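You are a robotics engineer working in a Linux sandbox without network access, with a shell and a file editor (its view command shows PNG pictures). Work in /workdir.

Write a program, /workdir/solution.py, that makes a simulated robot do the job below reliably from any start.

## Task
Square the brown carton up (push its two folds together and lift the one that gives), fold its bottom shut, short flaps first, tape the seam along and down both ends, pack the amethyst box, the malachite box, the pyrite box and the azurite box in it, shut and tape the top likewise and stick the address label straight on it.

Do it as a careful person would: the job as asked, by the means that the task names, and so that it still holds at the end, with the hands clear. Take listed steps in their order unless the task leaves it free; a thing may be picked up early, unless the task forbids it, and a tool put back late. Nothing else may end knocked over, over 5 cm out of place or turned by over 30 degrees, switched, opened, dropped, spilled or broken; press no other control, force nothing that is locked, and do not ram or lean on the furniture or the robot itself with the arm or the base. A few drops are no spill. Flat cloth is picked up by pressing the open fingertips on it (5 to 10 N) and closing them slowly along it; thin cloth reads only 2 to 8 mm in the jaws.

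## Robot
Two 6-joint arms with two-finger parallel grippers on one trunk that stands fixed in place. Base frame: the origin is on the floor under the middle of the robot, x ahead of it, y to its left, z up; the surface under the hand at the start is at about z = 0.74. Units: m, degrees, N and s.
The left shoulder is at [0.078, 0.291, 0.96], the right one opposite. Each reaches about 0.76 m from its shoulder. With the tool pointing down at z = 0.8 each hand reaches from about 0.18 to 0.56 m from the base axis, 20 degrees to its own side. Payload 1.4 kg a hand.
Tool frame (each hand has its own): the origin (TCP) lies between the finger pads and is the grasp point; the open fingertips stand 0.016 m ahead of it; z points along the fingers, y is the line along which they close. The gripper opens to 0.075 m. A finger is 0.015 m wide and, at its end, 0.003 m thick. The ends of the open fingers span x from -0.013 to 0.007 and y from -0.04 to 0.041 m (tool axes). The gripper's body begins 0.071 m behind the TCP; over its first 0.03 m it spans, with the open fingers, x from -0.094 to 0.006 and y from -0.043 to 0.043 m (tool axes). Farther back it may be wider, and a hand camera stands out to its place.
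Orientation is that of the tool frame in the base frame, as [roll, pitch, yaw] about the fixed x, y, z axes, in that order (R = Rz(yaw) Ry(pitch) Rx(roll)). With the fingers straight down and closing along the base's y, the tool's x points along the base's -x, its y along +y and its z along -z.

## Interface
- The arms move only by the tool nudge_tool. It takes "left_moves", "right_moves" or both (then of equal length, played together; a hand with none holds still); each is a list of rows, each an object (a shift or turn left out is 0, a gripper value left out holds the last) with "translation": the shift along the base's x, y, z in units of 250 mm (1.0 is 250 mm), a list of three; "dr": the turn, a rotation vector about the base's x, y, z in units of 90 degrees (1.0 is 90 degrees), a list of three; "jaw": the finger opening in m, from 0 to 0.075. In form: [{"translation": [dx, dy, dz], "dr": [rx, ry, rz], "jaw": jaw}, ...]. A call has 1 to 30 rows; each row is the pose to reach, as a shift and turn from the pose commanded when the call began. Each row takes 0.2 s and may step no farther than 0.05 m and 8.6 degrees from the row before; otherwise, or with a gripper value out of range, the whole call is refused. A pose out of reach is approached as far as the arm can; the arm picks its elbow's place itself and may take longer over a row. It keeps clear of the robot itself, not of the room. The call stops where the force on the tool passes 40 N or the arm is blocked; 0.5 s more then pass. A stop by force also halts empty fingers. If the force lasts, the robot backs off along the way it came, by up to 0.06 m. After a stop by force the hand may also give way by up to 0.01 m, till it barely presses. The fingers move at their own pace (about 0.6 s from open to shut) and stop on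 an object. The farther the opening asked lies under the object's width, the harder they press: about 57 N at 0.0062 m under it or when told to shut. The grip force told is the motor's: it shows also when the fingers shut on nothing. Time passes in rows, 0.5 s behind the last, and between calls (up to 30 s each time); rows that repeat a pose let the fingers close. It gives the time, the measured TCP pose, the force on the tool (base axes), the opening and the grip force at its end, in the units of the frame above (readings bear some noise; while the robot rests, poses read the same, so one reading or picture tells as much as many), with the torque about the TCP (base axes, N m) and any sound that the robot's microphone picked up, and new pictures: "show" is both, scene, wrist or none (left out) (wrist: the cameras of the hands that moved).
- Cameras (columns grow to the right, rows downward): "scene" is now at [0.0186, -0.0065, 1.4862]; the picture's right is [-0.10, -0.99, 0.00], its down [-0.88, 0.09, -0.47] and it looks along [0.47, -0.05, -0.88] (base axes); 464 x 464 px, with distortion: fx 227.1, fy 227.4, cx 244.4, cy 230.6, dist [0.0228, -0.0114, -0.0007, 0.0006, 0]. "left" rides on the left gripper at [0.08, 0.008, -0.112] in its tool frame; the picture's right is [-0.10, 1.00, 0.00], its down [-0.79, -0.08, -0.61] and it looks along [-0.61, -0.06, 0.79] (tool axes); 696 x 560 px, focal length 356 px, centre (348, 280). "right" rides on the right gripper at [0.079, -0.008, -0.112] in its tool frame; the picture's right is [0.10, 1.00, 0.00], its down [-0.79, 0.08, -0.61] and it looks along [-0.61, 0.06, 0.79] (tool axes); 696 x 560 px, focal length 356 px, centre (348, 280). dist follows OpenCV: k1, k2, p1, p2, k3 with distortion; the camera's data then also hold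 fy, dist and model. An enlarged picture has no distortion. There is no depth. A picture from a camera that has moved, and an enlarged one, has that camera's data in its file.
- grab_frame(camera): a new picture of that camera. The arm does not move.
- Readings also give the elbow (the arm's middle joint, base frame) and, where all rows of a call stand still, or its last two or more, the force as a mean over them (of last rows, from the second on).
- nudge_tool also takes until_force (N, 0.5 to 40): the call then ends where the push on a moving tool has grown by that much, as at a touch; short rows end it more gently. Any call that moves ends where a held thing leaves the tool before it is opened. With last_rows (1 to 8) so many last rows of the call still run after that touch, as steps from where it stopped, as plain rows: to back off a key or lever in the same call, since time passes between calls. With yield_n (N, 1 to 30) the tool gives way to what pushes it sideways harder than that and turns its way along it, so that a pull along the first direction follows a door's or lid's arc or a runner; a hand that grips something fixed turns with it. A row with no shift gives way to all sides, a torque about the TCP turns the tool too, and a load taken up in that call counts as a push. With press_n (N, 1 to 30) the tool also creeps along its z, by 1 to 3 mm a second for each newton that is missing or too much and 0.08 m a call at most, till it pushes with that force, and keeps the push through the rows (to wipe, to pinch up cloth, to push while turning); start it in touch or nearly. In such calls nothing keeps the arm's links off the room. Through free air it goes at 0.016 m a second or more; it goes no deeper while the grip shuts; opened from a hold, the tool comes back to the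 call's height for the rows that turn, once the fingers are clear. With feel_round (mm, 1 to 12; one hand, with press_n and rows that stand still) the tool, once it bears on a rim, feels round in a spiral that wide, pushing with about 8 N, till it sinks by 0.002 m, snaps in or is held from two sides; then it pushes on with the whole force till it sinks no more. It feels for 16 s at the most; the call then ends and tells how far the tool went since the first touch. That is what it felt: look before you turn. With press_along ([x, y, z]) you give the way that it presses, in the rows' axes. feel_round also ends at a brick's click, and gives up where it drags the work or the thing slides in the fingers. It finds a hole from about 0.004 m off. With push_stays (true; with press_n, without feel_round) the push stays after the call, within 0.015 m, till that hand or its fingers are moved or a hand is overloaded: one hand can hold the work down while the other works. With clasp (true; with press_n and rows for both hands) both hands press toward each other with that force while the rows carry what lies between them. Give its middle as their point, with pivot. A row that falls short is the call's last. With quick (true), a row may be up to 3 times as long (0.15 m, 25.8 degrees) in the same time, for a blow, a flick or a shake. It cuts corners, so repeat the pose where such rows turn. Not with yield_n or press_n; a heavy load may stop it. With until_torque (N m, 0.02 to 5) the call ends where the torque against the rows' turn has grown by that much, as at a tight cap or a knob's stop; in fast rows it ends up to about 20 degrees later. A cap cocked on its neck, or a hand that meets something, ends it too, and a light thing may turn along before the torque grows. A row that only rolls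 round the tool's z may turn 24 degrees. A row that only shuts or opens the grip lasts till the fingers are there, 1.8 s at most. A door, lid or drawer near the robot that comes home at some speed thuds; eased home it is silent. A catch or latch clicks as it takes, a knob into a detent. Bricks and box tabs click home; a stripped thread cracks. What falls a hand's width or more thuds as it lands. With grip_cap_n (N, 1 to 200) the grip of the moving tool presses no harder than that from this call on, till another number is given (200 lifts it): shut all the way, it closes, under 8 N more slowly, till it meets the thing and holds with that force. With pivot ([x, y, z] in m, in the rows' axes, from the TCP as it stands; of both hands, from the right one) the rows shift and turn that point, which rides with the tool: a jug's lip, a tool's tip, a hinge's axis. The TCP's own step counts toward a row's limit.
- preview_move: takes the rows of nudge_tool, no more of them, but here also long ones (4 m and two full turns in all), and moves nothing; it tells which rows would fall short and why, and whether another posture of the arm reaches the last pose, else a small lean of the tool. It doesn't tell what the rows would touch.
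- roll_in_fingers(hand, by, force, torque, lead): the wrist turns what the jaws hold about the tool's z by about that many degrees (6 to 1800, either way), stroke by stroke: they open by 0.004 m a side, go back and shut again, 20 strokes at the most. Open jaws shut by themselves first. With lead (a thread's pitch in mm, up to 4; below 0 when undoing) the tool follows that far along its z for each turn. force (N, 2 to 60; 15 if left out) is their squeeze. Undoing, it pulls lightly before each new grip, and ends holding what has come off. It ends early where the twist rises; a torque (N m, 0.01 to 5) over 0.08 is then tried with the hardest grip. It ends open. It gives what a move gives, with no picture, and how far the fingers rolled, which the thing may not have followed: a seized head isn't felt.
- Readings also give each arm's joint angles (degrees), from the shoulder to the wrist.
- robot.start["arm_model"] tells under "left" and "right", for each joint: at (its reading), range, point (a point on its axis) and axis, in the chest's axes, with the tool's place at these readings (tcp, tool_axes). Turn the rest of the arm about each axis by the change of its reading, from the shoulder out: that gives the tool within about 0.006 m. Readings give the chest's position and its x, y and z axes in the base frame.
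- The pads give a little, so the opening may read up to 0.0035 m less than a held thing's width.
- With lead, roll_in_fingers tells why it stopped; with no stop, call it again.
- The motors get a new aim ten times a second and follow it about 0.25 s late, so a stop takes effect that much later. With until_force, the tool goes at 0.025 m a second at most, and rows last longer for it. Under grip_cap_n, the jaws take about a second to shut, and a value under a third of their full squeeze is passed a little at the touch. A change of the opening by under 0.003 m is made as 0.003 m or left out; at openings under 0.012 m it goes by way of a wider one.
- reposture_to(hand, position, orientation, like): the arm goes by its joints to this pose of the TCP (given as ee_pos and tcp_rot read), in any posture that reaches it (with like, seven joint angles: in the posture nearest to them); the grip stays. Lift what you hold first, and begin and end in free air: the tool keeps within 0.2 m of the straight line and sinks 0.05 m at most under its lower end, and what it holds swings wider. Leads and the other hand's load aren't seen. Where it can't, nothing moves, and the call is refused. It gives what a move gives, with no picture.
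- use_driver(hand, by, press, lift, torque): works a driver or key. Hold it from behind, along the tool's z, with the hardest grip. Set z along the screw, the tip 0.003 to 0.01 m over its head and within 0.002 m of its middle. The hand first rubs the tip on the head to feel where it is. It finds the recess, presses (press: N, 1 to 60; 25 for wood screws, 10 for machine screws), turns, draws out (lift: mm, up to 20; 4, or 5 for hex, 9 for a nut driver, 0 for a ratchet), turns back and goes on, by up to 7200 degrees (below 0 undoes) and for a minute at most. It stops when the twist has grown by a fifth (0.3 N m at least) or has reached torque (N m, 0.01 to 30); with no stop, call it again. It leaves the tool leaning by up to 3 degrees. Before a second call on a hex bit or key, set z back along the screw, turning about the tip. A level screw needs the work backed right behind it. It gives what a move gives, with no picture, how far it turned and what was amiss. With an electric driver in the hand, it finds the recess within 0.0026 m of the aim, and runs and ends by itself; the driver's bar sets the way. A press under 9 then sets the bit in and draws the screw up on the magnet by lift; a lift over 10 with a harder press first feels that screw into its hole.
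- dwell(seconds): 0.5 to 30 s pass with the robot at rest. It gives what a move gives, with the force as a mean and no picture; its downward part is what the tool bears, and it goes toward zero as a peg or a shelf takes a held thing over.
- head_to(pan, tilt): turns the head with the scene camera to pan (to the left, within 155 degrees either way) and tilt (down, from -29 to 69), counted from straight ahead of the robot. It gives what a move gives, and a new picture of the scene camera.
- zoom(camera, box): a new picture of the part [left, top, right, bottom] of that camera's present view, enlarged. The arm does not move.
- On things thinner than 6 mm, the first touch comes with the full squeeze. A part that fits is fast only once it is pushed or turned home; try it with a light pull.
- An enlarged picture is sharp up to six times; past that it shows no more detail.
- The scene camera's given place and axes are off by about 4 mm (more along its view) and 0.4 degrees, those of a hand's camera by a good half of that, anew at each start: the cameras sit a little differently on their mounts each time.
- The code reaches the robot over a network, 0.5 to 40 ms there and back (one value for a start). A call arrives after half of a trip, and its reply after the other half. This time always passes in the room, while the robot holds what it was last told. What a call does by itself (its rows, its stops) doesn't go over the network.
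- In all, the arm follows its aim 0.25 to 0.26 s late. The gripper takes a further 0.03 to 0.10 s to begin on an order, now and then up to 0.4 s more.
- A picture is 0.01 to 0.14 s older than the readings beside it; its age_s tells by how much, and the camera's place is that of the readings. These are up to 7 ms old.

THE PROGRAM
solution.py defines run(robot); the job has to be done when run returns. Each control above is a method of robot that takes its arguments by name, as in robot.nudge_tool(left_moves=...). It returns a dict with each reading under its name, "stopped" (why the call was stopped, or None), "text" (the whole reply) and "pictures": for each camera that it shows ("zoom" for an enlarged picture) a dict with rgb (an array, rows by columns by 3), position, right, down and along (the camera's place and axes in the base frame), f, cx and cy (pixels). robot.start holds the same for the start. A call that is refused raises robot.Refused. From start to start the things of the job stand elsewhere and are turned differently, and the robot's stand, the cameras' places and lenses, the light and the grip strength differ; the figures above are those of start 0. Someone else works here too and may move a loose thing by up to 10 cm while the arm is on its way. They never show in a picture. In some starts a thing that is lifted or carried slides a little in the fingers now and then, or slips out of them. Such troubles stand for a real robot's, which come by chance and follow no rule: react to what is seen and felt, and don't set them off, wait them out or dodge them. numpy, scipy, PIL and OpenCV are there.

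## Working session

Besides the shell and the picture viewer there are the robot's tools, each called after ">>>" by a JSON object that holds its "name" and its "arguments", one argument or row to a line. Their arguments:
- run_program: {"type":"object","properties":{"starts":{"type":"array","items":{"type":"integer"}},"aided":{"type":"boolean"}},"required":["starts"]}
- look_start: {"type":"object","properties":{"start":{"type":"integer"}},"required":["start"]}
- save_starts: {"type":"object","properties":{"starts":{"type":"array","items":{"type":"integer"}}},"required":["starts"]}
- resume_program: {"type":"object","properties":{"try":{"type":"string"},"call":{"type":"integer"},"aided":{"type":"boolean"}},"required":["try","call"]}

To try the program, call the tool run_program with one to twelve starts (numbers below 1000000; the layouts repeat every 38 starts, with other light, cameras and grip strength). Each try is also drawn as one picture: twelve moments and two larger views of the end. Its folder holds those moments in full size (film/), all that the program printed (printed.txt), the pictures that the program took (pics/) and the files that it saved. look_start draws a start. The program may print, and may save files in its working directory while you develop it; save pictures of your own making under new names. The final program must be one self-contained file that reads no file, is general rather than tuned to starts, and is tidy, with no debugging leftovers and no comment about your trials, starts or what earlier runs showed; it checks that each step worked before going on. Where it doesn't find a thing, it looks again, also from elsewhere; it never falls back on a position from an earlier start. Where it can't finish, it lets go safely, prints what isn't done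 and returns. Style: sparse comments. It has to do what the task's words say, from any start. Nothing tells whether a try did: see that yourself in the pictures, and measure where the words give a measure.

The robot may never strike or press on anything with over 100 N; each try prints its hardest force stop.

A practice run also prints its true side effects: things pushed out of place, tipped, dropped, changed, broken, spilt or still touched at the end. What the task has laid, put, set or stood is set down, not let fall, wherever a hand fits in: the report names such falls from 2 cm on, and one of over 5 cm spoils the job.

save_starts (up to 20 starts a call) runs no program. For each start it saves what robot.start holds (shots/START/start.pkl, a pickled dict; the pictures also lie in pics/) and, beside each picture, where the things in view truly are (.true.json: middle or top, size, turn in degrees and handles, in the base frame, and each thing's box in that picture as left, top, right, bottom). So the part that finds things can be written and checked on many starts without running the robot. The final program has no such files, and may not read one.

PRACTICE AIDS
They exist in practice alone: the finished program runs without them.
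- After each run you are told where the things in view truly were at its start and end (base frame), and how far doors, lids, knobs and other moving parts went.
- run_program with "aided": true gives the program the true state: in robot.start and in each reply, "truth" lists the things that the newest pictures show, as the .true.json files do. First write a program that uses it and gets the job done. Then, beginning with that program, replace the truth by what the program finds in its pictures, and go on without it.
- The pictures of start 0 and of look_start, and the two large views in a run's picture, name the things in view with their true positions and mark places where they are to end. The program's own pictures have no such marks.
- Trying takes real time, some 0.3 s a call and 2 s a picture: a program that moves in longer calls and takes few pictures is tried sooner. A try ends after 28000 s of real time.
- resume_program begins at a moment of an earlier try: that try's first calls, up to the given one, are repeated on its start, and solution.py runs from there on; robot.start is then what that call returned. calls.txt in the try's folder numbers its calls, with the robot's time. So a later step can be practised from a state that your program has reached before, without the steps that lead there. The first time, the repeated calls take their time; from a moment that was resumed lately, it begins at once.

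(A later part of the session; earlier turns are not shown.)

>>> {"name": "run_program", "arguments": {
  "starts": [538,539,547,550,554,556,559,561,563,564,566,569]
}}

```text
start 538: the program ran to its end; ended at 1590 s after 873 calls; force stops 0; side effects: none; picture: runs/133_start538/film.png
truly, at the start (base frame, m): brown carton middle [0.313, -0.12, 0.742], turned -81.0 degrees; amethyst box middle [0.19, 0.047, 0.757], turned -79.0 degrees; brown carton inside top [0.272, -0.126, 0.813], turned -81.0 degrees; malachite box middle [0.204, 0.197, 0.757], turned 155.0 degrees; pyrite box middle [0.31, 0.086, 0.757], turned 56.0 degrees; azurite box middle [0.32, 0.24, 0.757], turned 73.0 degrees; address label middle [0.469, 0.095, 0.815], turned -102.0 degrees; brown carton left wall middle [0.308, -0.085, 0.748], turned to 2.0 degrees (shut 90.0, open 0.0); brown carton left top flap middle [0.387, -0.073, 0.748], turned to 0.0 degrees (shut 90.0, open 0.0); brown carton left bottom flap middle [0.229, -0.097, 0.748], turned to 0.0 degrees (shut 90.0, open 0.0); brown carton front top flap middle [0.396, -0.107, 0.742], turned to 0.0 degrees (shut 90.0, open 0.0); brown carton front bottom flap middle [0.23, -0.132, 0.742], turned to 0.0 degrees (shut 90.0, open 0.0); brown carton back wall middle [0.334, -0.258, 0.751], turned to 178.0 degrees (shut 90.0, open 0.0); brown carton back top flap middle [0.417, -0.246, 0.751], turned to 0.0 degrees (shut 90.0, open 0.0); brown carton back bottom flap middle [0.251, -0.27, 0.751], turned to 0.0 degrees (shut 90.0, open 0.0); label feeder middle [0.494, 0.089, 0.777], turned -102.0 degrees
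truly, at the end (base frame, m): address label middle [0.391, -0.107, 0.839], turned -176.0 degrees; brown carton right wall middle [0.371, -0.216, 0.79], turned to 89.0 degrees (shut 90.0, open 0.0); red tape gun middle [0.463, -0.495, 0.769], turned -9.0 degrees; brown carton right top flap middle [0.37, -0.181, 0.827], turned to 101.6 degrees (shut 90.0, open 0.0); brown carton back wall middle [0.297, -0.112, 0.79], turned to 91.0 degrees (shut 90.0, open 0.0); brown carton back top flap middle [0.333, -0.111, 0.837], turned to 90.9 degrees (shut 90.0, open 0.0)
truly, parts that move: brown carton left wall turns from 90 (shut) to 0 (open) degrees: 2 at the start, 2 to 135 on the way, 89 at the end; brown carton left top flap turns from 90 (shut) to 0 (open) degrees: 0 at the start, 0 to 165.9 on the way, 104.2 at the end; brown carton left bottom flap turns from 90 (shut) to 0 (open) degrees: 0 at the start, 0 to 166.9 on the way, 89.7 at the end; brown carton front top flap turns from 90 (shut) to 0 (open) degrees: 0 at the start, -0.6 to 91.2 on the way, 91.1 at the end; brown carton front bottom flap turns from 90 (shut) to 0 (open) degrees: 0 at the start, 0 to 91 on the way, 90 at the end; brown carton back wall turns from 90 (shut) to 0 (open) degrees: 178 at the start, 45 to 178 on the way, 91 at the end; brown carton back top flap turns from 90 (shut) to 0 (open) degrees: 0 at the start, -11.7 to 91 on the way, 90.9 at the end; brown carton back bottom flap turns from 90 (shut) to 0 (open) degrees: 0 at the start, -9.9 to 90.9 on the way, 90 at the end
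square the carton up: a move fell short: row 1 (row 1: the arm would meet the robot's body; short by 0.012 m and 0.0 degrees)
square the carton up: a move ended early: stopped in row 5 (left hand): the held thing left the tool; the commanded pose is now the measured one
tape the other end (bottom): a move ended early: stopped in row 24 (right hand): the held thing left the tool; the commanded pose is now the measured one
tape the other end (bottom): the tape gun is not where it was
tape the other end (top): a move ended early: stopped in row 20 (right hand): the held thing left the tool; the commanded pose is now the measured one
All done.

start 539: the program ran to its end; ended at 1650 s after 860 calls; force stops 0; side effects: none; picture: runs/133_start539/film.png
truly, at the start (base frame, m): amethyst box middle [0.317, 0.057, 0.757], turned 73.0 degrees; brown carton inside top [0.517, -0.192, 0.813], turned 103.0 degrees; malachite box middle [0.416, 0.266, 0.757], turned 102.0 degrees; pyrite box middle [0.625, -0.034, 0.757], turned -27.0 degrees; azurite box middle [0.45, 0.115, 0.757], turned 156.0 degrees; address label middle [0.581, 0.079, 0.815], turned -86.0 degrees; brown carton back top flap middle [0.362, -0.085, 0.751], turned to 0.0 degrees (shut 90.0, open 0.0); brown carton back wall middle [0.444, -0.066, 0.751], turned to 178.0 degrees (shut 90.0, open 0.0); brown carton front top flap middle [0.394, -0.221, 0.742], turned to 0.0 degrees (shut 90.0, open 0.0); brown carton right wall middle [0.435, -0.031, 0.744], turned to 2.0 degrees (shut 90.0, open 0.0); brown carton left top flap middle [0.406, -0.255, 0.748], turned to 0.0 degrees (shut 90.0, open 0.0); brown carton left wall middle [0.484, -0.236, 0.748], turned to 2.0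 degrees (shut 90.0, open 0.0); brown carton back bottom flap middle [0.525, -0.046, 0.751], turned to 0.0 degrees (shut 90.0, open 0.0); brown carton right bottom flap middle [0.513, -0.013, 0.744], turned to -0.0 degrees (shut 90.0, open 0.0); brown carton front bottom flap middle [0.558, -0.182, 0.742], turned to 0.0 degrees (shut 90.0, open 0.0); brown carton left bottom flap middle [0.562, -0.218, 0.748], turned to 0.0 degrees (shut 90.0, open 0.0)
truly, at the end (base frame, m): brown carton middle [0.292, -0.17, 0.79], turned 116.0 degrees; address label middle [0.353, -0.138, 0.84], turned -153.0 degrees; brown carton left top flap middle [0.385, -0.2, 0.827], turned to 101.1 degrees (shut 90.0, open 0.0); brown carton front top flap middle [0.324, -0.154, 0.838], turned to 90.5 degrees (shut 90.0, open 0.0); brown carton left wall middle [0.402, -0.231, 0.79], turned to 87.4 degrees (shut 90.0, open 0.0); red tape gun middle [0.476, -0.493, 0.769], turned 41.0 degrees; brown carton back top flap middle [0.386, -0.116, 0.838], turned to 90.6 degrees (shut 90.0, open 0.0)
truly, parts that move: brown carton back top flap turns from 90 (shut) to 0 (open) degrees: 0 at the start, -11.9 to 90.7 on the way, 90.6 at the end; brown carton back wall turns from 90 (shut) to 0 (open) degrees: 178 at the start, 45 to 178 on the way, 92.6 at the end; brown carton front top flap turns from 90 (shut) to 0 (open) degrees: 0 at the start, -10.5 to 90.8 on the way, 90.5 at the end; brown carton right wall turns from 90 (shut) to 0 (open) degrees: 2 at the start, 2 to 135 on the way, 87.4 at the end; brown carton left top flap turns from 90 (shut) to 0 (open) degrees: 0 at the start, 0 to 166.5 on the way, 101.1 at the end; brown carton left wall turns from 90 (shut) to 0 (open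) degrees: 2 at the start, 2 to 135 on the way, 87.4 at the end; brown carton back bottom flap turns from 90 (shut) to 0 (open) degrees: 0 at the start, -1.5 to 90.7 on the way, 90 at the end; brown carton right bottom flap turns from 90 (shut) to 0 (open) degrees: -0 at the start, -0 to 168.4 on the way, 89.7 at the end
stand it bottom up: the flap is not in the fingers
tape the other end (top): a move ended early: stopped in row 30 (right hand): the held thing left the tool; the commanded pose is now the measured one
All done.

start 547: the program ran to its end; ended at 1351 s after 678 calls; force stops 0; side effects: none; picture: runs/133_start547/film.png
truly, at the start (base frame, m): amethyst box middle [0.335, 0.022, 0.757], turned -85.0 degrees; brown carton inside top [0.4, -0.14, 0.813], turned -100.0 degrees; malachite box middle [0.368, 0.12, 0.757], turned -17.0 degrees; pyrite box middle [0.48, 0.015, 0.757], turned -81.0 degrees; azurite box middle [0.4, 0.223, 0.757], turned -121.0 degrees; address label middle [0.56, 0.07, 0.815], turned -90.0 degrees; brown carton front bottom flap middle [0.359, -0.133, 0.742], turned to 0.0 degrees (shut 90.0, open 0.0); brown carton left bottom flap middle [0.369, -0.099, 0.748], turned to 0.0 degrees (shut 90.0, open 0.0); brown carton back bottom flap middle [0.334, -0.27, 0.751], turned to 0.0 degrees (shut 90.0, open 0.0); brown carton left wall middle [0.448, -0.113, 0.748], turned to 2.0 degrees (shut 90.0, open 0.0); brown carton back wall middle [0.416, -0.286, 0.751], turned to 178.0 degrees (shut 90.0, open 0.0); brown carton front top flap middle [0.524, -0.163, 0.742], turned to 0.0 degrees (shut 90.0, open 0.0); brown carton left top flap middle [0.527, -0.128, 0.748], turned to 0.0 degrees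 (shut 90.0, open 0.0); brown carton back top flap middle [0.499, -0.301, 0.751], turned to 0.0 degrees (shut 90.0, open 0.0); label feeder middle [0.586, 0.07, 0.777], turned -90.0 degrees; red tape gun middle [0.464, -0.556, 0.769], turned 10.0 degrees
truly, at the end (base frame, m): brown carton middle [0.426, -0.153, 0.79], turned -72.0 degrees; address label middle [0.375, -0.16, 0.84], turned -163.0 degrees; brown carton back wall middle [0.291, -0.201, 0.79], turned to 91.6 degrees (shut 90.0, open 0.0); brown carton right top flap middle [0.38, -0.245, 0.826], turned to 102.6 degrees (shut 90.0, open 0.0); brown carton right wall middle [0.392, -0.278, 0.79], turned to 88.4 degrees (shut 90.0, open 0.0); brown carton back top flap middle [0.325, -0.19, 0.837], turned to 90.9 degrees (shut 90.0, open 0.0); red tape gun middle [0.479, -0.551, 0.769], turned 11.0 degrees; brown carton front top flap middle [0.392, -0.164, 0.838], turned to 90.8 degrees (shut 90.0, open 0.0); brown carton left top flap middle [0.337, -0.108, 0.827], turned to 101.0 degrees (shut 90.0, open 0.0)
truly, parts that move: brown carton front bottom flap turns from 90 (shut) to 0 (open) degrees: 0 at the start, 0 to 90.7 on the way, 90 at the end; brown carton left bottom flap turns from 90 (shut) to 0 (open) degrees: 0 at the start, 0 to 165.8 on the way, 89.7 at the end; brown carton back bottom flap turns from 90 (shut) to 0 (open) degrees: 0 at the start, -9.7 to 90.6 on the way, 90 at the end; brown carton left wall turns from 90 (shut) to 0 (open) degrees: 2 at the start, 2 to 135 on the way, 88.4 at the end; brown carton back wall turns from 90 (shut) to 0 (open) degrees: 178 at the start, 45 to 178 on the way, 91.6 at the end; brown carton front top flap turns from 90 (shut) to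 0 (open) degrees: 0 at the start, -0.9 to 90.9 on the way, 90.8 at the end; brown carton left top flap turns from 90 (shut) to 0 (open) degrees: 0 at the start, 0 to 162.5 on the way, 101 at the end; brown carton back top flap turns from 90 (shut) to 0 (open) degrees: 0 at the start, -10.3 to 91.2 on the way, 90.9 at the end
All done.

start 550: the program ran to its end; ended at 1332 s after 696 calls; force stops 0; side effects: none; picture: runs/133_start550/film.png
truly, at the start (base frame, m): brown carton middle [0.43, -0.135, 0.742], turned -90.0 degrees; amethyst box middle [0.468, 0.256, 0.757], turned 0.0 degrees; brown carton inside top [0.387, -0.135, 0.813], turned -90.0 degrees; malachite box middle [0.389, 0.128, 0.757], turned 64.0 degrees; pyrite box middle [0.597, -0.036, 0.757], turned -70.0 degrees; azurite box middle [0.346, 0.264, 0.757], turned -11.0 degrees; address label middle [0.56, 0.12, 0.815], turned -90.0 degrees; brown carton left bottom flap middle [0.35, -0.1, 0.748], turned to 0.0 degrees (shut 90.0, open 0.0); brown carton front bottom flap middle [0.346, -0.135, 0.742], turned to 0.0 degrees (shut 90.0, open 0.0); brown carton left wall middle [0.43, -0.1, 0.748], turned to 2.0 degrees (shut 90.0, open 0.0); brown carton left top flap middle [0.509, -0.1, 0.748], turned to 0.0 degrees (shut 90.0, open 0.0); brown carton back bottom flap middle [0.346, -0.275, 0.751], turned to 0.0 degrees (shut 90.0, open 0.0); brown carton front top flap middle [0.513, -0.135, 0.742], turned to 0.0 degrees (shut 90.0, open 0.0); brown carton back wall middle [0.43, -0.275, 0.751], turned to 178.0 degrees (shut 90.0, open 0.0); brown carton back top flap middle [0.513, -0.275, 0.751], turned to 0.0 degrees (shut 90.0, open 0.0); label feeder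 middle [0.586, 0.12, 0.777], turned -90.0 degrees
truly, at the end (base frame, m): address label middle [0.406, -0.124, 0.84], turned -162.0 degrees; brown carton right wall middle [0.406, -0.229, 0.79], turned to 87.3 degrees (shut 90.0, open 0.0); brown carton right top flap middle [0.395, -0.196, 0.827], turned to 101.2 degrees (shut 90.0, open 0.0); brown carton back wall middle [0.309, -0.148, 0.79], turned to 92.7 degrees (shut 90.0, open 0.0); red tape gun middle [0.488, -0.504, 0.769], turned 8.0 degrees; brown carton back top flap middle [0.344, -0.138, 0.838], turned to 90.6 degrees (shut 90.0, open 0.0)
truly, parts that move: brown carton left bottom flap turns from 90 (shut) to 0 (open) degrees: 0 at the start, 0 to 167 on the way, 89.7 at the end; brown carton front bottom flap turns from 90 (shut) to 0 (open) degrees: 0 at the start, 0 to 90.2 on the way, 90 at the end; brown carton left wall turns from 90 (shut) to 0 (open) degrees: 2 at the start, 2 to 135 on the way, 87.3 at the end; brown carton left top flap turns from 90 (shut) to 0 (open) degrees: 0 at the start, 0 to 163 on the way, 101.6 at the end; brown carton back bottom flap turns from 90 (shut) to 0 (open) degrees: 0 at the start, -6.9 to 90.7 on the way, 90 at the end; brown carton front top flap turns from 90 (shut) to 0 (open) degrees: 0 at the start, -2.4 to 90.7 on the way, 90.6 at the end; brown carton back wall turns from 90 (shut) to 0 (open) degrees: 178 at the start, 45 to 178 on the way, 92.7 at the end; brown carton back top flap turns from 90 (shut) to 0 (open) degrees: 0 at the start, -5.2 to 90.9 on the way, 90.6 at the end
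All done.

start 554: the program ran to its end; ended at 1618 s after 820 calls; force stops 0; side effects: none; picture: runs/133_start554/film.png
truly, at the start (base frame, m): brown carton middle [0.446, -0.1, 0.742], turned -74.0 degrees; amethyst box middle [0.438, 0.069, 0.757], turned -77.0 degrees; brown carton inside top [0.406, -0.112, 0.813], turned -74.0 degrees; malachite box middle [0.414, 0.169, 0.757], turned -134.0 degrees; pyrite box middle [0.667, -0.058, 0.757], turned -108.0 degrees; azurite box middle [0.501, 0.22, 0.757], turned -78.0 degrees; address label middle [0.605, 0.157, 0.815], turned -119.0 degrees; brown carton left bottom flap middle [0.36, -0.088, 0.748], turned to 0.0 degrees (shut 90.0, open 0.0); brown carton front bottom flap middle [0.366, -0.123, 0.742], turned to 0.0 degrees (shut 90.0, open 0.0); brown carton left wall middle [0.437, -0.066, 0.748], turned to 2.0 degrees (shut 90.0, open 0.0); brown carton back bottom flap middle [0.403, -0.258, 0.751], turned to 0.0 degrees (shut 90.0, open 0.0); brown carton back wall middle [0.484, -0.235, 0.751], turned to 178.0 degrees (shut 90.0, open 0.0); brown carton left top flap middle [0.514, -0.045, 0.748], turned to 0.0 degrees (shut 90.0, open 0.0); brown carton front top flap middle [0.527, -0.077, 0.742], turned to 0.0 degrees (shut 90.0, open 0.0); label feeder middle [0.627, 0.145, 0.777], turned -119.0 degrees; brown carton back top flap middle [0.565, -0.212, 0.751], turned to 0.0 degrees (shut 90.0, open 0.0)
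truly, at the end (base frame, m): address label middle [0.415, -0.054, 0.84], turned -172.0 degrees
truly, parts that move: brown carton left bottom flap turns from 90 (shut) to 0 (open) degrees: 0 at the start, 0 to 167.1 on the way, 89.7 at the end; brown carton front bottom flap turns from 90 (shut) to 0 (open) degrees: 0 at the start, 0 to 90.7 on the way, 90 at the end; brown carton left wall turns from 90 (shut) to 0 (open) degrees: 2 at the start, 2 to 135 on the way, 87.4 at the end; brown carton back bottom flap turns from 90 (shut) to 0 (open) degrees: 0 at the start, -10.5 to 90.6 on the way, 90 at the end; brown carton back wall turns from 90 (shut) to 0 (open) degrees: 178 at the start, 45 to 178 on the way, 92.6 at the end; brown carton left top flap turns from 90 (shut) to 0 (open) degrees: 0 at the start, 0 to 164.5 on the way, 101.3 at the end; brown carton front top flap turns from 90 (shut) to 0 (open) degrees: 0 at the start, 0 to 90.7 on the way, 90.6 at the end; brown carton back top flap turns from 90 (shut) to 0 (open) degrees: 0 at the start, -11.8 to 90.6 on the way, 90.6 at the end
pack the boxes: a move ended early: stopped in row 5 (left hand): the held thing left the tool; the commanded pose is now the measured one
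pack the boxes: a move ended early: stopped in row 2 (left hand): the held thing left the tool; the commanded pose is now the measured one
pack the boxes: the pyrite box cannot be reached
tape the other end (top): a move ended early: stopped in row 8 (right hand): the held thing left the tool; the commanded pose is now the measured one
All done.

start 556: the program ran to its end; ended at 1443 s after 769 calls; force stops 0; side effects: none; picture: runs/133_start556/film.png
truly, at the start (base frame, m): brown carton middle [0.407, -0.127, 0.742], turned -84.0 degrees; amethyst box middle [0.248, 0.316, 0.757], turned -72.0 degrees; brown carton inside top [0.366, -0.131, 0.813], turned -84.0 degrees; malachite box middle [0.256, 0.211, 0.757], turned 106.0 degrees; pyrite box middle [0.358, 0.107, 0.757], turned 151.0 degrees; azurite box middle [0.251, 0.088, 0.757], turned 54.0 degrees; address label middle [0.516, 0.072, 0.815], turned -72.0 degrees; brown carton left bottom flap middle [0.324, -0.1, 0.748], turned to 0.0 degrees (shut 90.0, open 0.0); brown carton front bottom flap middle [0.324, -0.136, 0.742], turned to 0.0 degrees (shut 90.0, open 0.0); brown carton left wall middle [0.404, -0.092, 0.748], turned to 2.0 degrees (shut 90.0, open 0.0); brown carton left top flap middle [0.483, -0.083, 0.748], turned to 0.0 degrees (shut 90.0, open 0.0); brown carton front top flap middle [0.491, -0.117, 0.742], turned to 0.0 degrees (shut 90.0, open 0.0); brown carton back bottom flap middle [0.339, -0.275, 0.751], turned to 0.0 degrees (shut 90.0, open 0.0); label feeder middle [0.54, 0.08, 0.777], turned -72.0 degrees; brown carton back wall middle [0.423, -0.266, 0.751], turned to 178.0 degrees (shut 90.0, open 0.0); brown carton back top flap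 middle [0.506, -0.257, 0.751], turned to 0.0 degrees (shut 90.0, open 0.0)
truly, at the end (base frame, m): brown carton middle [0.466, -0.174, 0.79], turned -72.0 degrees; address label middle [0.429, -0.201, 0.84], turned -167.0 degrees; red tape gun middle [0.387, -0.465, 0.769], turned 20.0 degrees; brown carton back wall middle [0.33, -0.218, 0.79], turned to 89.7 degrees (shut 90.0, open 0.0); brown carton back top flap middle [0.363, -0.207, 0.837], turned to 91.1 degrees (shut 90.0, open 0.0); brown carton right top flap middle [0.421, -0.265, 0.825], turned to 104.7 degrees (shut 90.0, open 0.0); brown carton right wall middle [0.431, -0.298, 0.79], turned to 90.3 degrees (shut 90.0, open 0.0); brown carton front top flap middle [0.433, -0.185, 0.837], turned to 91.2 degrees (shut 90.0, open 0.0); brown carton left top flap middle [0.376, -0.128, 0.827], turned to 102.1 degrees (shut 90.0, open 0.0)
truly, parts that move: brown carton left bottom flap turns from 90 (shut) to 0 (open) degrees: 0 at the start, 0 to 168.4 on the way, 89.7 at the end; brown carton front bottom flap turns from 90 (shut) to 0 (open) degrees: 0 at the start, 0 to 91.3 on the way, 90 at the end; brown carton left wall turns from 90 (shut) to 0 (open) degrees: 2 at the start, 2 to 135 on the way, 90.3 at the end; brown carton left top flap turns from 90 (shut) to 0 (open) degrees: 0 at the start, -0.3 to 162.9 on the way, 102.1 at the end; brown carton front top flap turns from 90 (shut) to 0 (open) degrees: 0 at the start, -0.7 to 91.3 on the way, 91.2 at the end; brown carton back bottom flap turns from 90 (shut) to 0 (open) degrees: 0 at the start, -9.3 to 91.3 on the way, 90 at the end; brown carton back wall turns from 90 (shut) to 0 (open) degrees: 178 at the start, 45 to 178 on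 the way, 89.7 at the end; brown carton back top flap turns from 90 (shut) to 0 (open) degrees: 0 at the start, -3.1 to 91.4 on the way, 91.1 at the end
tape one end (top): a move ended early: stopped in row 10 (right hand): the held thing left the tool; the commanded pose is now the measured one
All done.

start 559: the program ran to its end; ended at 1288 s after 695 calls; force stops 0; side effects: none; picture: runs/133_start559/film.png
truly, at the start (base frame, m): brown carton middle [0.43, -0.085, 0.742], turned -90.0 degrees; amethyst box middle [0.287, 0.134, 0.757], turned -54.0 degrees; brown carton inside top [0.387, -0.085, 0.813], turned -90.0 degrees; malachite box middle [0.615, 0.052, 0.757], turned -106.0 degrees; pyrite box middle [0.299, 0.28, 0.757], turned -34.0 degrees; azurite box middle [0.47, 0.208, 0.757], turned 158.0 degrees; address label middle [0.56, 0.17, 0.815], turned -90.0 degrees; red tape gun middle [0.464, -0.456, 0.769], turned 10.0 degrees; brown carton right bottom flap middle [0.35, -0.26, 0.744], turned to -0.0 degrees (shut 90.0, open 0.0); label feeder middle [0.586, 0.17, 0.777], turned -90.0 degrees; brown carton back bottom flap middle [0.346, -0.225, 0.751], turned to 0.0 degrees (shut 90.0, open 0.0); brown carton right wall middle [0.43, -0.26, 0.744], turned to 2.0 degrees (shut 90.0, open 0.0); brown carton back wall middle [0.43, -0.225, 0.751], turned to 178.0 degrees (shut 90.0, open 0.0); brown carton right top flap middle [0.51, -0.26, 0.744], turned to -0.0 degrees (shut 90.0, open 0.0); brown carton back top flap middle [0.513, -0.225, 0.751], turned to 0.0 degrees (shut 90.0, open 0.0); brown carton left bottom flap middle [0.35, -0.05, 0.748], turned to 0.0 degrees (shut 90.0, open 0.0)
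truly, at the end (base frame, m): address label middle [0.39, -0.056, 0.842], turned -175.0 degrees; red tape gun middle [0.465, -0.459, 0.769], turned 10.0 degrees
truly, parts that move: brown carton right bottom flap turns from 90 (shut) to 0 (open) degrees: -0 at the start, -0 to 162.1 on the way, 89.7 at the end; brown carton back bottom flap turns from 90 (shut) to 0 (open) degrees: 0 at the start, -9.6 to 90 on the way, 90 at the end; brown carton right wall turns from 90 (shut) to 0 (open) degrees: 2 at the start, 2 to 135 on the way, 89.7 at the end; brown carton back wall turns from 90 (shut) to 0 (open) degrees: 178 at the start, 45 to 178 on the way, 90.3 at the end; brown carton right top flap turns from 90 (shut) to 0 (open) degrees: -0 at the start, -0 to 137.1 on the way, 93.3 at the end; brown carton back top flap turns from 90 (shut) to 0 (open) degrees: 0 at the start, -8.7 to 90.3 on the way, 90.3 at the end; brown carton left bottom flap turns from 90 (shut) to 0 (open) degrees: 0 at the start, 0 to 165.6 on the way, 89.7 at the end; brown carton front bottom flap turns from 90 (shut) to 0 (open) degrees: 0 at the start, 0 to 91.1 on the way, 90 at the end
All done.

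start 561: the program ran to its end; ended at 1433 s after 706 calls; force stops 0; side effects: none; picture: runs/133_start561/film.png
truly, at the start (base frame, m): brown carton middle [0.348, -0.161, 0.742], turned -98.0 degrees; amethyst box middle [0.332, 0.025, 0.757], turned -64.0 degrees; brown carton inside top [0.307, -0.155, 0.813], turned -98.0 degrees; malachite box middle [0.297, 0.13, 0.757], turned -144.0 degrees; pyrite box middle [0.521, -0.126, 0.757], turned -167.0 degrees; azurite box middle [0.46, 0.181, 0.757], turned -94.0 degrees; address label middle [0.521, 0.026, 0.815], turned -74.0 degrees; brown carton left wall middle [0.353, -0.127, 0.748], turned to 2.0 degrees (shut 90.0, open 0.0); brown carton left top flap middle [0.432, -0.138, 0.748], turned to 0.0 degrees (shut 90.0, open 0.0); brown carton front top flap middle [0.431, -0.174, 0.742], turned to 0.0 degrees (shut 90.0, open 0.0); brown carton left bottom flap middle [0.274, -0.115, 0.748], turned to 0.0 degrees (shut 90.0, open 0.0); brown carton front bottom flap middle [0.265, -0.149, 0.742], turned to 0.0 degrees (shut 90.0, open 0.0); brown carton back wall middle [0.328, -0.3, 0.751], turned to 178.0 degrees (shut 90.0, open 0.0); brown carton back top flap middle [0.411, -0.312, 0.751], turned to 0.0 degrees (shut 90.0, open 0.0); brown carton back bottom flap middle [0.245, -0.288, 0.751], turned to 0.0 degrees (shut 90.0, open 0.0); label feeder middle [0.546, 0.034, 0.777], turned -74.0 degrees
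truly, at the end (base frame, m): brown carton middle [0.378, -0.173, 0.79], turned -62.0 degrees; address label middle [0.327, -0.194, 0.842], turned -155.0 degrees; brown carton back wall middle [0.253, -0.245, 0.79], turned to 91.5 degrees (shut 90.0, open 0.0); brown carton back top flap middle [0.285, -0.228, 0.838], turned to 90.4 degrees (shut 90.0, open 0.0); brown carton right top flap middle [0.349, -0.272, 0.828], turned to 99.3 degrees (shut 90.0, open 0.0); brown carton right wall middle [0.367, -0.303, 0.79], turned to 88.5 degrees (shut 90.0, open 0.0); brown carton back bottom flap middle [0.285, -0.228, 0.742], turned to 90.0 degrees (shut 90.0, open 0.0); red tape gun middle [0.449, -0.536, 0.769], turned 21.0 degrees; brown carton front top flap middle [0.347, -0.19, 0.838], turned to 90.8 degrees (shut 90.0, open 0.0); brown carton left top flap middle [0.282, -0.145, 0.827], turned to 101.1 degrees (shut 90.0, open 0.0); brown carton left wall middle [0.265, -0.115, 0.79], turned to 88.5 degrees (shut 90.0, open 0.0)
truly, parts that move: brown carton left wall turns from 90 (shut) to 0 (open) degrees: 2 at the start, 2 to 135 on the way, 88.5 at the end; brown carton left top flap turns from 90 (shut) to 0 (open) degrees: 0 at the start, 0 to 164.5 on the way, 101.1 at the end; brown carton front top flap turns from 90 (shut) to 0 (open) degrees: 0 at the start, -1.5 to 91 on the way, 90.8 at the end; brown carton left bottom flap turns from 90 (shut) to 0 (open) degrees: 0 at the start, 0 to 164.9 on the way, 89.7 at the end; brown carton front bottom flap turns from 90 (shut) to 0 (open) degrees: 0 at the start, -1.5 to 91 on the way, 90 at the end; brown carton back wall turns from 90 (shut) to 0 (open) degrees: 178 at the start, 45 to 178 on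 the way, 91.5 at the end; brown carton back top flap turns from 90 (shut) to 0 (open) degrees: 0 at the start, -7.7 to 90.5 on the way, 90.4 at the end; brown carton back bottom flap turns from 90 (shut) to 0 (open) degrees: 0 at the start, -8.7 to 90.4 on the way, 90 at the end
square the carton up: a move ended early: stopped in row 5 (left hand): the held thing left the tool; the commanded pose is now the measured one
All done.

start 563: the program ran to its end; ended at 1437 s after 761 calls; force stops 0; side effects: none; picture: runs/133_start563/film.png
truly, at the start (base frame, m): brown carton middle [0.398, -0.017, 0.742], turned -60.0 degrees; amethyst box middle [0.308, 0.212, 0.757], turned 6.0 degrees; brown carton inside top [0.361, -0.038, 0.813], turned -60.0 degrees; malachite box middle [0.427, 0.376, 0.757], turned 169.0 degrees; pyrite box middle [0.459, 0.223, 0.757], turned 120.0 degrees; azurite box middle [0.609, 0.328, 0.757], turned 80.0 degrees; address label middle [0.563, 0.17, 0.815], turned -87.0 degrees; brown carton left bottom flap middle [0.311, -0.026, 0.748], turned to 0.0 degrees (shut 90.0, open 0.0); brown carton front bottom flap middle [0.325, -0.059, 0.742], turned to 0.0 degrees (shut 90.0, open 0.0); brown carton left wall middle [0.38, 0.014, 0.748], turned to 2.0 degrees (shut 90.0, open 0.0); brown carton back bottom flap middle [0.395, -0.18, 0.751], turned to 0.0 degrees (shut 90.0, open 0.0); brown carton left top flap middle [0.449, 0.054, 0.748], turned to 0.0 degrees (shut 90.0, open 0.0); brown carton front top flap middle [0.47, 0.025, 0.742], turned to 0.0 degrees (shut 90.0, open 0.0); brown carton back wall middle [0.468, -0.138, 0.751], turned to 178.0 degrees (shut 90.0, open 0.0); brown carton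 back top flap middle [0.54, -0.096, 0.751], turned to 0.0 degrees (shut 90.0, open 0.0); label feeder middle [0.589, 0.171, 0.777], turned -87.0 degrees
truly, at the end (base frame, m): brown carton middle [0.445, -0.062, 0.79], turned -89.0 degrees; address label middle [0.399, -0.054, 0.841], turned -177.0 degrees; red tape gun middle [0.47, -0.345, 0.769], turned 10.0 degrees; brown carton right wall middle [0.374, -0.17, 0.79], turned to 89.7 degrees (shut 90.0, open 0.0); brown carton right top flap middle [0.374, -0.134, 0.833], turned to 91.6 degrees (shut 90.0, open 0.0)
truly, parts that move: brown carton left bottom flap turns from 90 (shut) to 0 (open) degrees: 0 at the start, 0 to 166.9 on the way, 89.7 at the end; brown carton front bottom flap turns from 90 (shut) to 0 (open) degrees: 0 at the start, 0 to 91.4 on the way, 90 at the end; brown carton left wall turns from 90 (shut) to 0 (open) degrees: 2 at the start, 2 to 135 on the way, 89.7 at the end; brown carton back bottom flap turns from 90 (shut) to 0 (open) degrees: 0 at the start, -9.3 to 91.5 on the way, 90 at the end; brown carton left top flap turns from 90 (shut) to 0 (open) degrees: 0 at the start, 0 to 164 on the way, 99.5 at the end; brown carton front top flap turns from 90 (shut) to 0 (open) degrees: 0 at the start, -0.1 to 91 on the way, 89.2 at the end; brown carton back wall turns from 90 (shut) to 0 (open) degrees: 178 at the start, 45 to 178 on the way, 90.3 at the end; brown carton back top flap turns from 90 (shut) to 0 (open) degrees: 0 at the start, -9 to 91 on the way, 90.5 at the end
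tape one end (bottom): a move ended early: stopped in row 1 (right hand): the held thing left the tool; the commanded pose is now the measured one
All done.

start 564: the program ran to its end; ended at 1271 s after 670 calls; force stops 0; side effects: none; picture: runs/133_start564/film.png
truly, at the start (base frame, m): brown carton middle [0.48, -0.135, 0.742], turned -90.0 degrees; amethyst box middle [0.428, 0.219, 0.757], turned 69.0 degrees; brown carton inside top [0.437, -0.135, 0.813], turned -90.0 degrees; malachite box middle [0.356, 0.202, 0.757], turned 81.0 degrees; pyrite box middle [0.425, 0.11, 0.757], turned 79.0 degrees; azurite box middle [0.612, 0.225, 0.757], turned -165.0 degrees; address label middle [0.61, 0.12, 0.815], turned -90.0 degrees; brown carton left bottom flap middle [0.4, -0.1, 0.748], turned to 0.0 degrees (shut 90.0, open 0.0); brown carton front bottom flap middle [0.396, -0.135, 0.742], turned to 0.0 degrees (shut 90.0, open 0.0); brown carton left wall middle [0.48, -0.1, 0.748], turned to 2.0 degrees (shut 90.0, open 0.0); brown carton back bottom flap middle [0.396, -0.275, 0.751], turned to 0.0 degrees (shut 90.0, open 0.0); label feeder middle [0.636, 0.12, 0.777], turned -90.0 degrees; brown carton back wall middle [0.48, -0.275, 0.751], turned to 178.0 degrees (shut 90.0, open 0.0); brown carton left top flap middle [0.559, -0.1, 0.748], turned to 0.0 degrees (shut 90.0, open 0.0); brown carton front top flap middle [0.563, -0.135, 0.742], turned to 0.0 degrees (shut 90.0, open 0.0); brown carton back top flap middle [0.563, -0.275, 0.751], turned to 0.0 degrees (shut 90.0, open 0.0)
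truly, at the end (base frame, m): address label middle [0.415, -0.054, 0.84], turned -175.0 degrees; red tape gun middle [0.519, -0.499, 0.769], turned 14.0 degrees; brown carton right top flap middle [0.396, -0.139, 0.825], turned to 105.3 degrees (shut 90.0, open 0.0)
truly, parts that move: brown carton left bottom flap turns from 90 (shut) to 0 (open) degrees: 0 at the start, 0 to 166.3 on the way, 89.7 at the end; brown carton front bottom flap turns from 90 (shut) to 0 (open) degrees: 0 at the start, 0 to 90.9 on the way, 90 at the end; brown carton left wall turns from 90 (shut) to 0 (open) degrees: 2 at the start, 2 to 135 on the way, 91.1 at the end; brown carton back bottom flap turns from 90 (shut) to 0 (open) degrees: 0 at the start, -10.7 to 91 on the way, 90 at the end; brown carton back wall turns from 90 (shut) to 0 (open) degrees: 178 at the start, 45 to 178 on the way, 88.9 at the end; brown carton left top flap turns from 90 (shut) to 0 (open) degrees: 0 at the start, 0 to 167.4 on the way, 101.8 at the end; brown carton front top flap turns from 90 (shut) to 0 (open) degrees: 0 at the start, -1.6 to 91.1 on the way, 91.1 at the end; brown carton back top flap turns from 90 (shut) to 0 (open) degrees: 0 at the start, -9.2 to 91.1 on the way, 90.9 at the end
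All done.

start 566: the program ran to its end; ended at 1481 s after 786 calls; force stops 0; side effects: none; picture: runs/133_start566/film.png
truly, at the start (base frame, m): brown carton middle [0.456, -0.227, 0.742], turned -76.0 degrees; amethyst box middle [0.484, 0.016, 0.757], turned -49.0 degrees; brown carton inside top [0.415, -0.237, 0.813], turned -76.0 degrees; malachite box middle [0.4, 0.151, 0.757], turned 49.0 degrees; pyrite box middle [0.494, 0.102, 0.757], turned 165.0 degrees; azurite box middle [0.497, 0.212, 0.757], turned 86.0 degrees; address label middle [0.656, -0.002, 0.815], turned -96.0 degrees; brown carton left bottom flap middle [0.37, -0.213, 0.748], turned to 0.0 degrees (shut 90.0, open 0.0); brown carton front bottom flap middle [0.375, -0.248, 0.742], turned to 0.0 degrees (shut 90.0, open 0.0); brown carton left wall middle [0.447, -0.193, 0.748], turned to 2.0 degrees (shut 90.0, open 0.0); brown carton left top flap middle [0.525, -0.173, 0.748], turned to 0.0 degrees (shut 90.0, open 0.0); brown carton back bottom flap middle [0.41, -0.383, 0.751], turned to 0.0 degrees (shut 90.0, open 0.0); brown carton front top flap middle [0.537, -0.206, 0.742], turned to 0.0 degrees (shut 90.0, open 0.0); brown carton back wall middle [0.491, -0.363, 0.751], turned to 178.0 degrees (shut 90.0, open 0.0); brown carton back top flap middle [0.572, -0.342, 0.751], turned to 0.0 degrees (shut 90.0, open 0.0)
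truly, at the end (base frame, m): brown carton middle [0.511, -0.11, 0.79], turned -90.0 degrees; address label middle [0.466, -0.104, 0.84], turned -176.0 degrees; brown carton right wall middle [0.438, -0.218, 0.79], turned to 89.1 degrees (shut 90.0, open 0.0); brown carton right top flap middle [0.438, -0.183, 0.827], turned to 101.5 degrees (shut 90.0, open 0.0); brown carton back wall middle [0.367, -0.112, 0.79], turned to 90.9 degrees (shut 90.0, open 0.0)
truly, parts that move: brown carton left bottom flap turns from 90 (shut) to 0 (open) degrees: 0 at the start, 0 to 167.7 on the way, 89.7 at the end; brown carton front bottom flap turns from 90 (shut) to 0 (open) degrees: 0 at the start, 0 to 90.4 on the way, 90 at the end; brown carton left wall turns from 90 (shut) to 0 (open) degrees: 2 at the start, 2 to 135 on the way, 89.1 at the end; brown carton left top flap turns from 90 (shut) to 0 (open) degrees: 0 at the start, 0 to 165.6 on the way, 100.6 at the end; brown carton back bottom flap turns from 90 (shut) to 0 (open) degrees: 0 at the start, -8.3 to 91.4 on the way, 90 at the end; brown carton front top flap turns from 90 (shut) to 0 (open) degrees: 0 at the start, -0.2 to 90.8 on the way, 90.8 at the end; brown carton back wall turns from 90 (shut) to 0 (open) degrees: 178 at the start, 45 to 178 on the way, 90.9 at the end; brown carton back top flap turns from 90 (shut) to 0 (open) degrees: 0 at the start, -10.3 to 91.5 on the way, 90.9 at the end
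pack the boxes: a move ended early: stopped in row 5 (left hand): the held thing left the tool; the commanded pose is now the measured one
tape the other end (top): a move ended early: stopped in row 10 (right hand): the held thing left the tool; the commanded pose is now the measured one
All done.

start 569: the program ran to its end; ended at 1337 s after 714 calls; force stops 0; side effects: none; picture: runs/133_start569/film.png
truly, at the start (base frame, m): brown carton middle [0.505, -0.117, 0.742], turned -81.0 degrees; amethyst box middle [0.366, 0.132, 0.757], turned 6.0 degrees; brown carton inside top [0.464, -0.124, 0.813], turned -81.0 degrees; malachite box middle [0.321, 0.28, 0.757], turned -66.0 degrees; pyrite box middle [0.6, 0.045, 0.757], turned -104.0 degrees; azurite box middle [0.45, 0.21, 0.757], turned -22.0 degrees; address label middle [0.564, 0.232, 0.815], turned -111.0 degrees; red tape gun middle [0.439, -0.501, 0.769], turned 3.0 degrees; label feeder middle [0.588, 0.222, 0.777], turned -111.0 degrees; brown carton right bottom flap middle [0.453, -0.302, 0.744], turned to -0.0 degrees (shut 90.0, open 0.0); brown carton back bottom flap middle [0.444, -0.268, 0.751], turned to 0.0 degrees (shut 90.0, open 0.0); brown carton left bottom flap middle [0.421, -0.095, 0.748], turned to 0.0 degrees (shut 90.0, open 0.0); brown carton back wall middle [0.527, -0.255, 0.751], turned to 178.0 degrees (shut 90.0, open 0.0); brown carton left wall middle [0.5, -0.082, 0.748], turned to 2.0 degrees (shut 90.0, open 0.0); brown carton left top flap middle [0.579, -0.07, 0.748], turned to 0.0 degrees (shut 90.0, open 0.0); brown carton front bottom flap middle [0.422, -0.13, 0.742], turned to 0.0 degrees (shut 90.0, open 0.0)
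truly, at the end (base frame, m): address label middle [0.39, -0.08, 0.84], turned -178.0 degrees; red tape gun middle [0.437, -0.502, 0.769], turned 6.0 degrees; brown carton right top flap middle [0.369, -0.148, 0.828], turned to 100.5 degrees (shut 90.0, open 0.0)
truly, parts that move: brown carton right bottom flap turns from 90 (shut) to 0 (open) degrees: -0 at the start, -0 to 162.8 on the way, 89.7 at the end; brown carton back bottom flap turns from 90 (shut) to 0 (open) degrees: 0 at the start, -9.2 to 90.7 on the way, 90 at the end; brown carton left bottom flap turns from 90 (shut) to 0 (open) degrees: 0 at the start, 0 to 164.8 on the way, 89.7 at the end; brown carton back wall turns from 90 (shut) to 0 (open) degrees: 178 at the start, 45 to 178 on the way, 91.8 at the end; brown carton left wall turns from 90 (shut) to 0 (open) degrees: 2 at the start, 2 to 135 on the way, 88.2 at the end; brown carton left top flap turns from 90 (shut) to 0 (open) degrees: 0 at the start, 0 to 163 on the way, 99.4 at the end; brown carton front bottom flap turns from 90 (shut) to 0 (open) degrees: 0 at the start, -1.3 to 90.7 on the way, 90 at the end; brown carton front top flap turns from 90 (shut) to 0 (open) degrees: 0 at the start, -0.7 to 90.8 on the way, 90.7 at the end
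All done.
```

```bash
cd /workdir && S="538 539 547 550 554 556 559 561 563 564 566 569"; python3 tools/ends.py 133 $S && cp /tmp/m.png /tmp/ends.png; python3 tools/final.py 133 $S && cp /tmp/m.png /tmp/final.png; cat tools/ends.py tools/final.py
```

```text
# ends.py RUN start... : per start, the close views of the taped ends, the seam after each second strip, and the last view
import sys,glob,json,os,cv2,numpy as np
rows=[]; W=int(os.environ.get('W',200))
for s in sys.argv[2:]:
    d=f'/workdir/runs/{sys.argv[1]}_start{s}'; fs=sorted(glob.glob(d+'/pics/*.png'),key=lambda f:int(os.path.basename(f).split('_')[0]))
    J={f:json.load(open(f[:-4]+'.json')) for f in fs}
    ends=[i for i,f in enumerate(fs) if f.endswith('_right.png') and J[f]['along'][1]>0.6 and J[f]['position'][1]>-0.5 and i>0]
    def im(f,crop=False):
        a=cv2.imread(f)
        if crop: a=a[0:440,128:568]
        return cv2.resize(a,(W,W),interpolation=cv2.INTER_AREA)
    ims=[im(fs[i],True) for i in ends]
    z=[im(fs[i+1]) for i in ends]
    bottom=[k for k,i in enumerate(ends) if J[fs[i]]['position'][2]>np.mean([J[fs[j]]['position'][2] for j in ends])]
    keep=bottom[-2:]+list(range(len(ends)))[-2:]
    row=[ims[k] for k in keep[:2]]+[z[keep[1]]]+[ims[k] for k in keep[2:]]+[z[keep[-1]],im([f for f in fs if 'zoom' in f][-2])]
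    row=np.hstack(row+[np.zeros((W,W,3),np.uint8)]*(7-len(row))); cv2.putText(row,f'{s} ({len(ends)})',(3,18),0,0.6,(0,255,255),2); rows.append(row)
cv2.imwrite('/tmp/m.png',np.vstack(rows))
# final.py RUN start... : per start, the last view into the open carton and the last view of the labelled carton
import sys,glob,json,os,cv2,numpy as np
W=int(os.environ.get('W',220)); cells=[]
for s in sys.argv[2:]:
    d=f'/workdir/runs/{sys.argv[1]}_start{s}'; fs=sorted(glob.glob(d+'/pics/*.png'),key=lambda f:int(os.path.basename(f).split('_')[0]))
    J={f:json.load(open(f[:-4]+'.json')) for f in fs}
    def aim(f):
        j=J[f]; n=cv2.imread(f).shape; p=np.array(j['position']); a=np.array(j['along'])+np.array(j['right'])*(n[1]/2-j['cx'])/j['f']+np.array(j['down'])*(n[0]/2-j['cy'])/j['f']; return p+a*(0.85-p[2])/a[2]
    def colours(f):
        h=cv2.cvtColor(cv2.imread(f),cv2.COLOR_BGR2HSV); n=h.shape[0]; h=h[n//5:4*n//5,n//5:4*n//5]
        return [(((h[...,0]>a)&(h[...,0]<b)&(h[...,1]>70)&(h[...,2]>25)).sum()) for a,b in ((45,90),(98,122),(124,150))]
    z=[f for f in fs if 'zoom' in f]
    hands=[i for i,f in enumerate(fs) if 'zoom' not in f and 'scene' not in f and sum(c>300 for c in colours(f))>=1]
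    after=[f for f in fs[hands[-1]:] if 'zoom' in f] if hands else z
    pair=np.hstack([cv2.resize(cv2.imread(f),(W,W),interpolation=cv2.INTER_AREA) for f in (after[int(os.environ.get('K',1))],[f for f in z if aim(f)[1]>-0.3][-1])])
    cv2.putText(pair,s,(3,18),0,0.6,(0,255,255),2); cells.append(pair)
cells+=[np.zeros_like(cells[0])]*(-len(cells)%3)
cv2.imwrite('/tmp/m.png',np.vstack([np.hstack(cells[i:i+3]) for i in range(0,len(cells),3)]))
```

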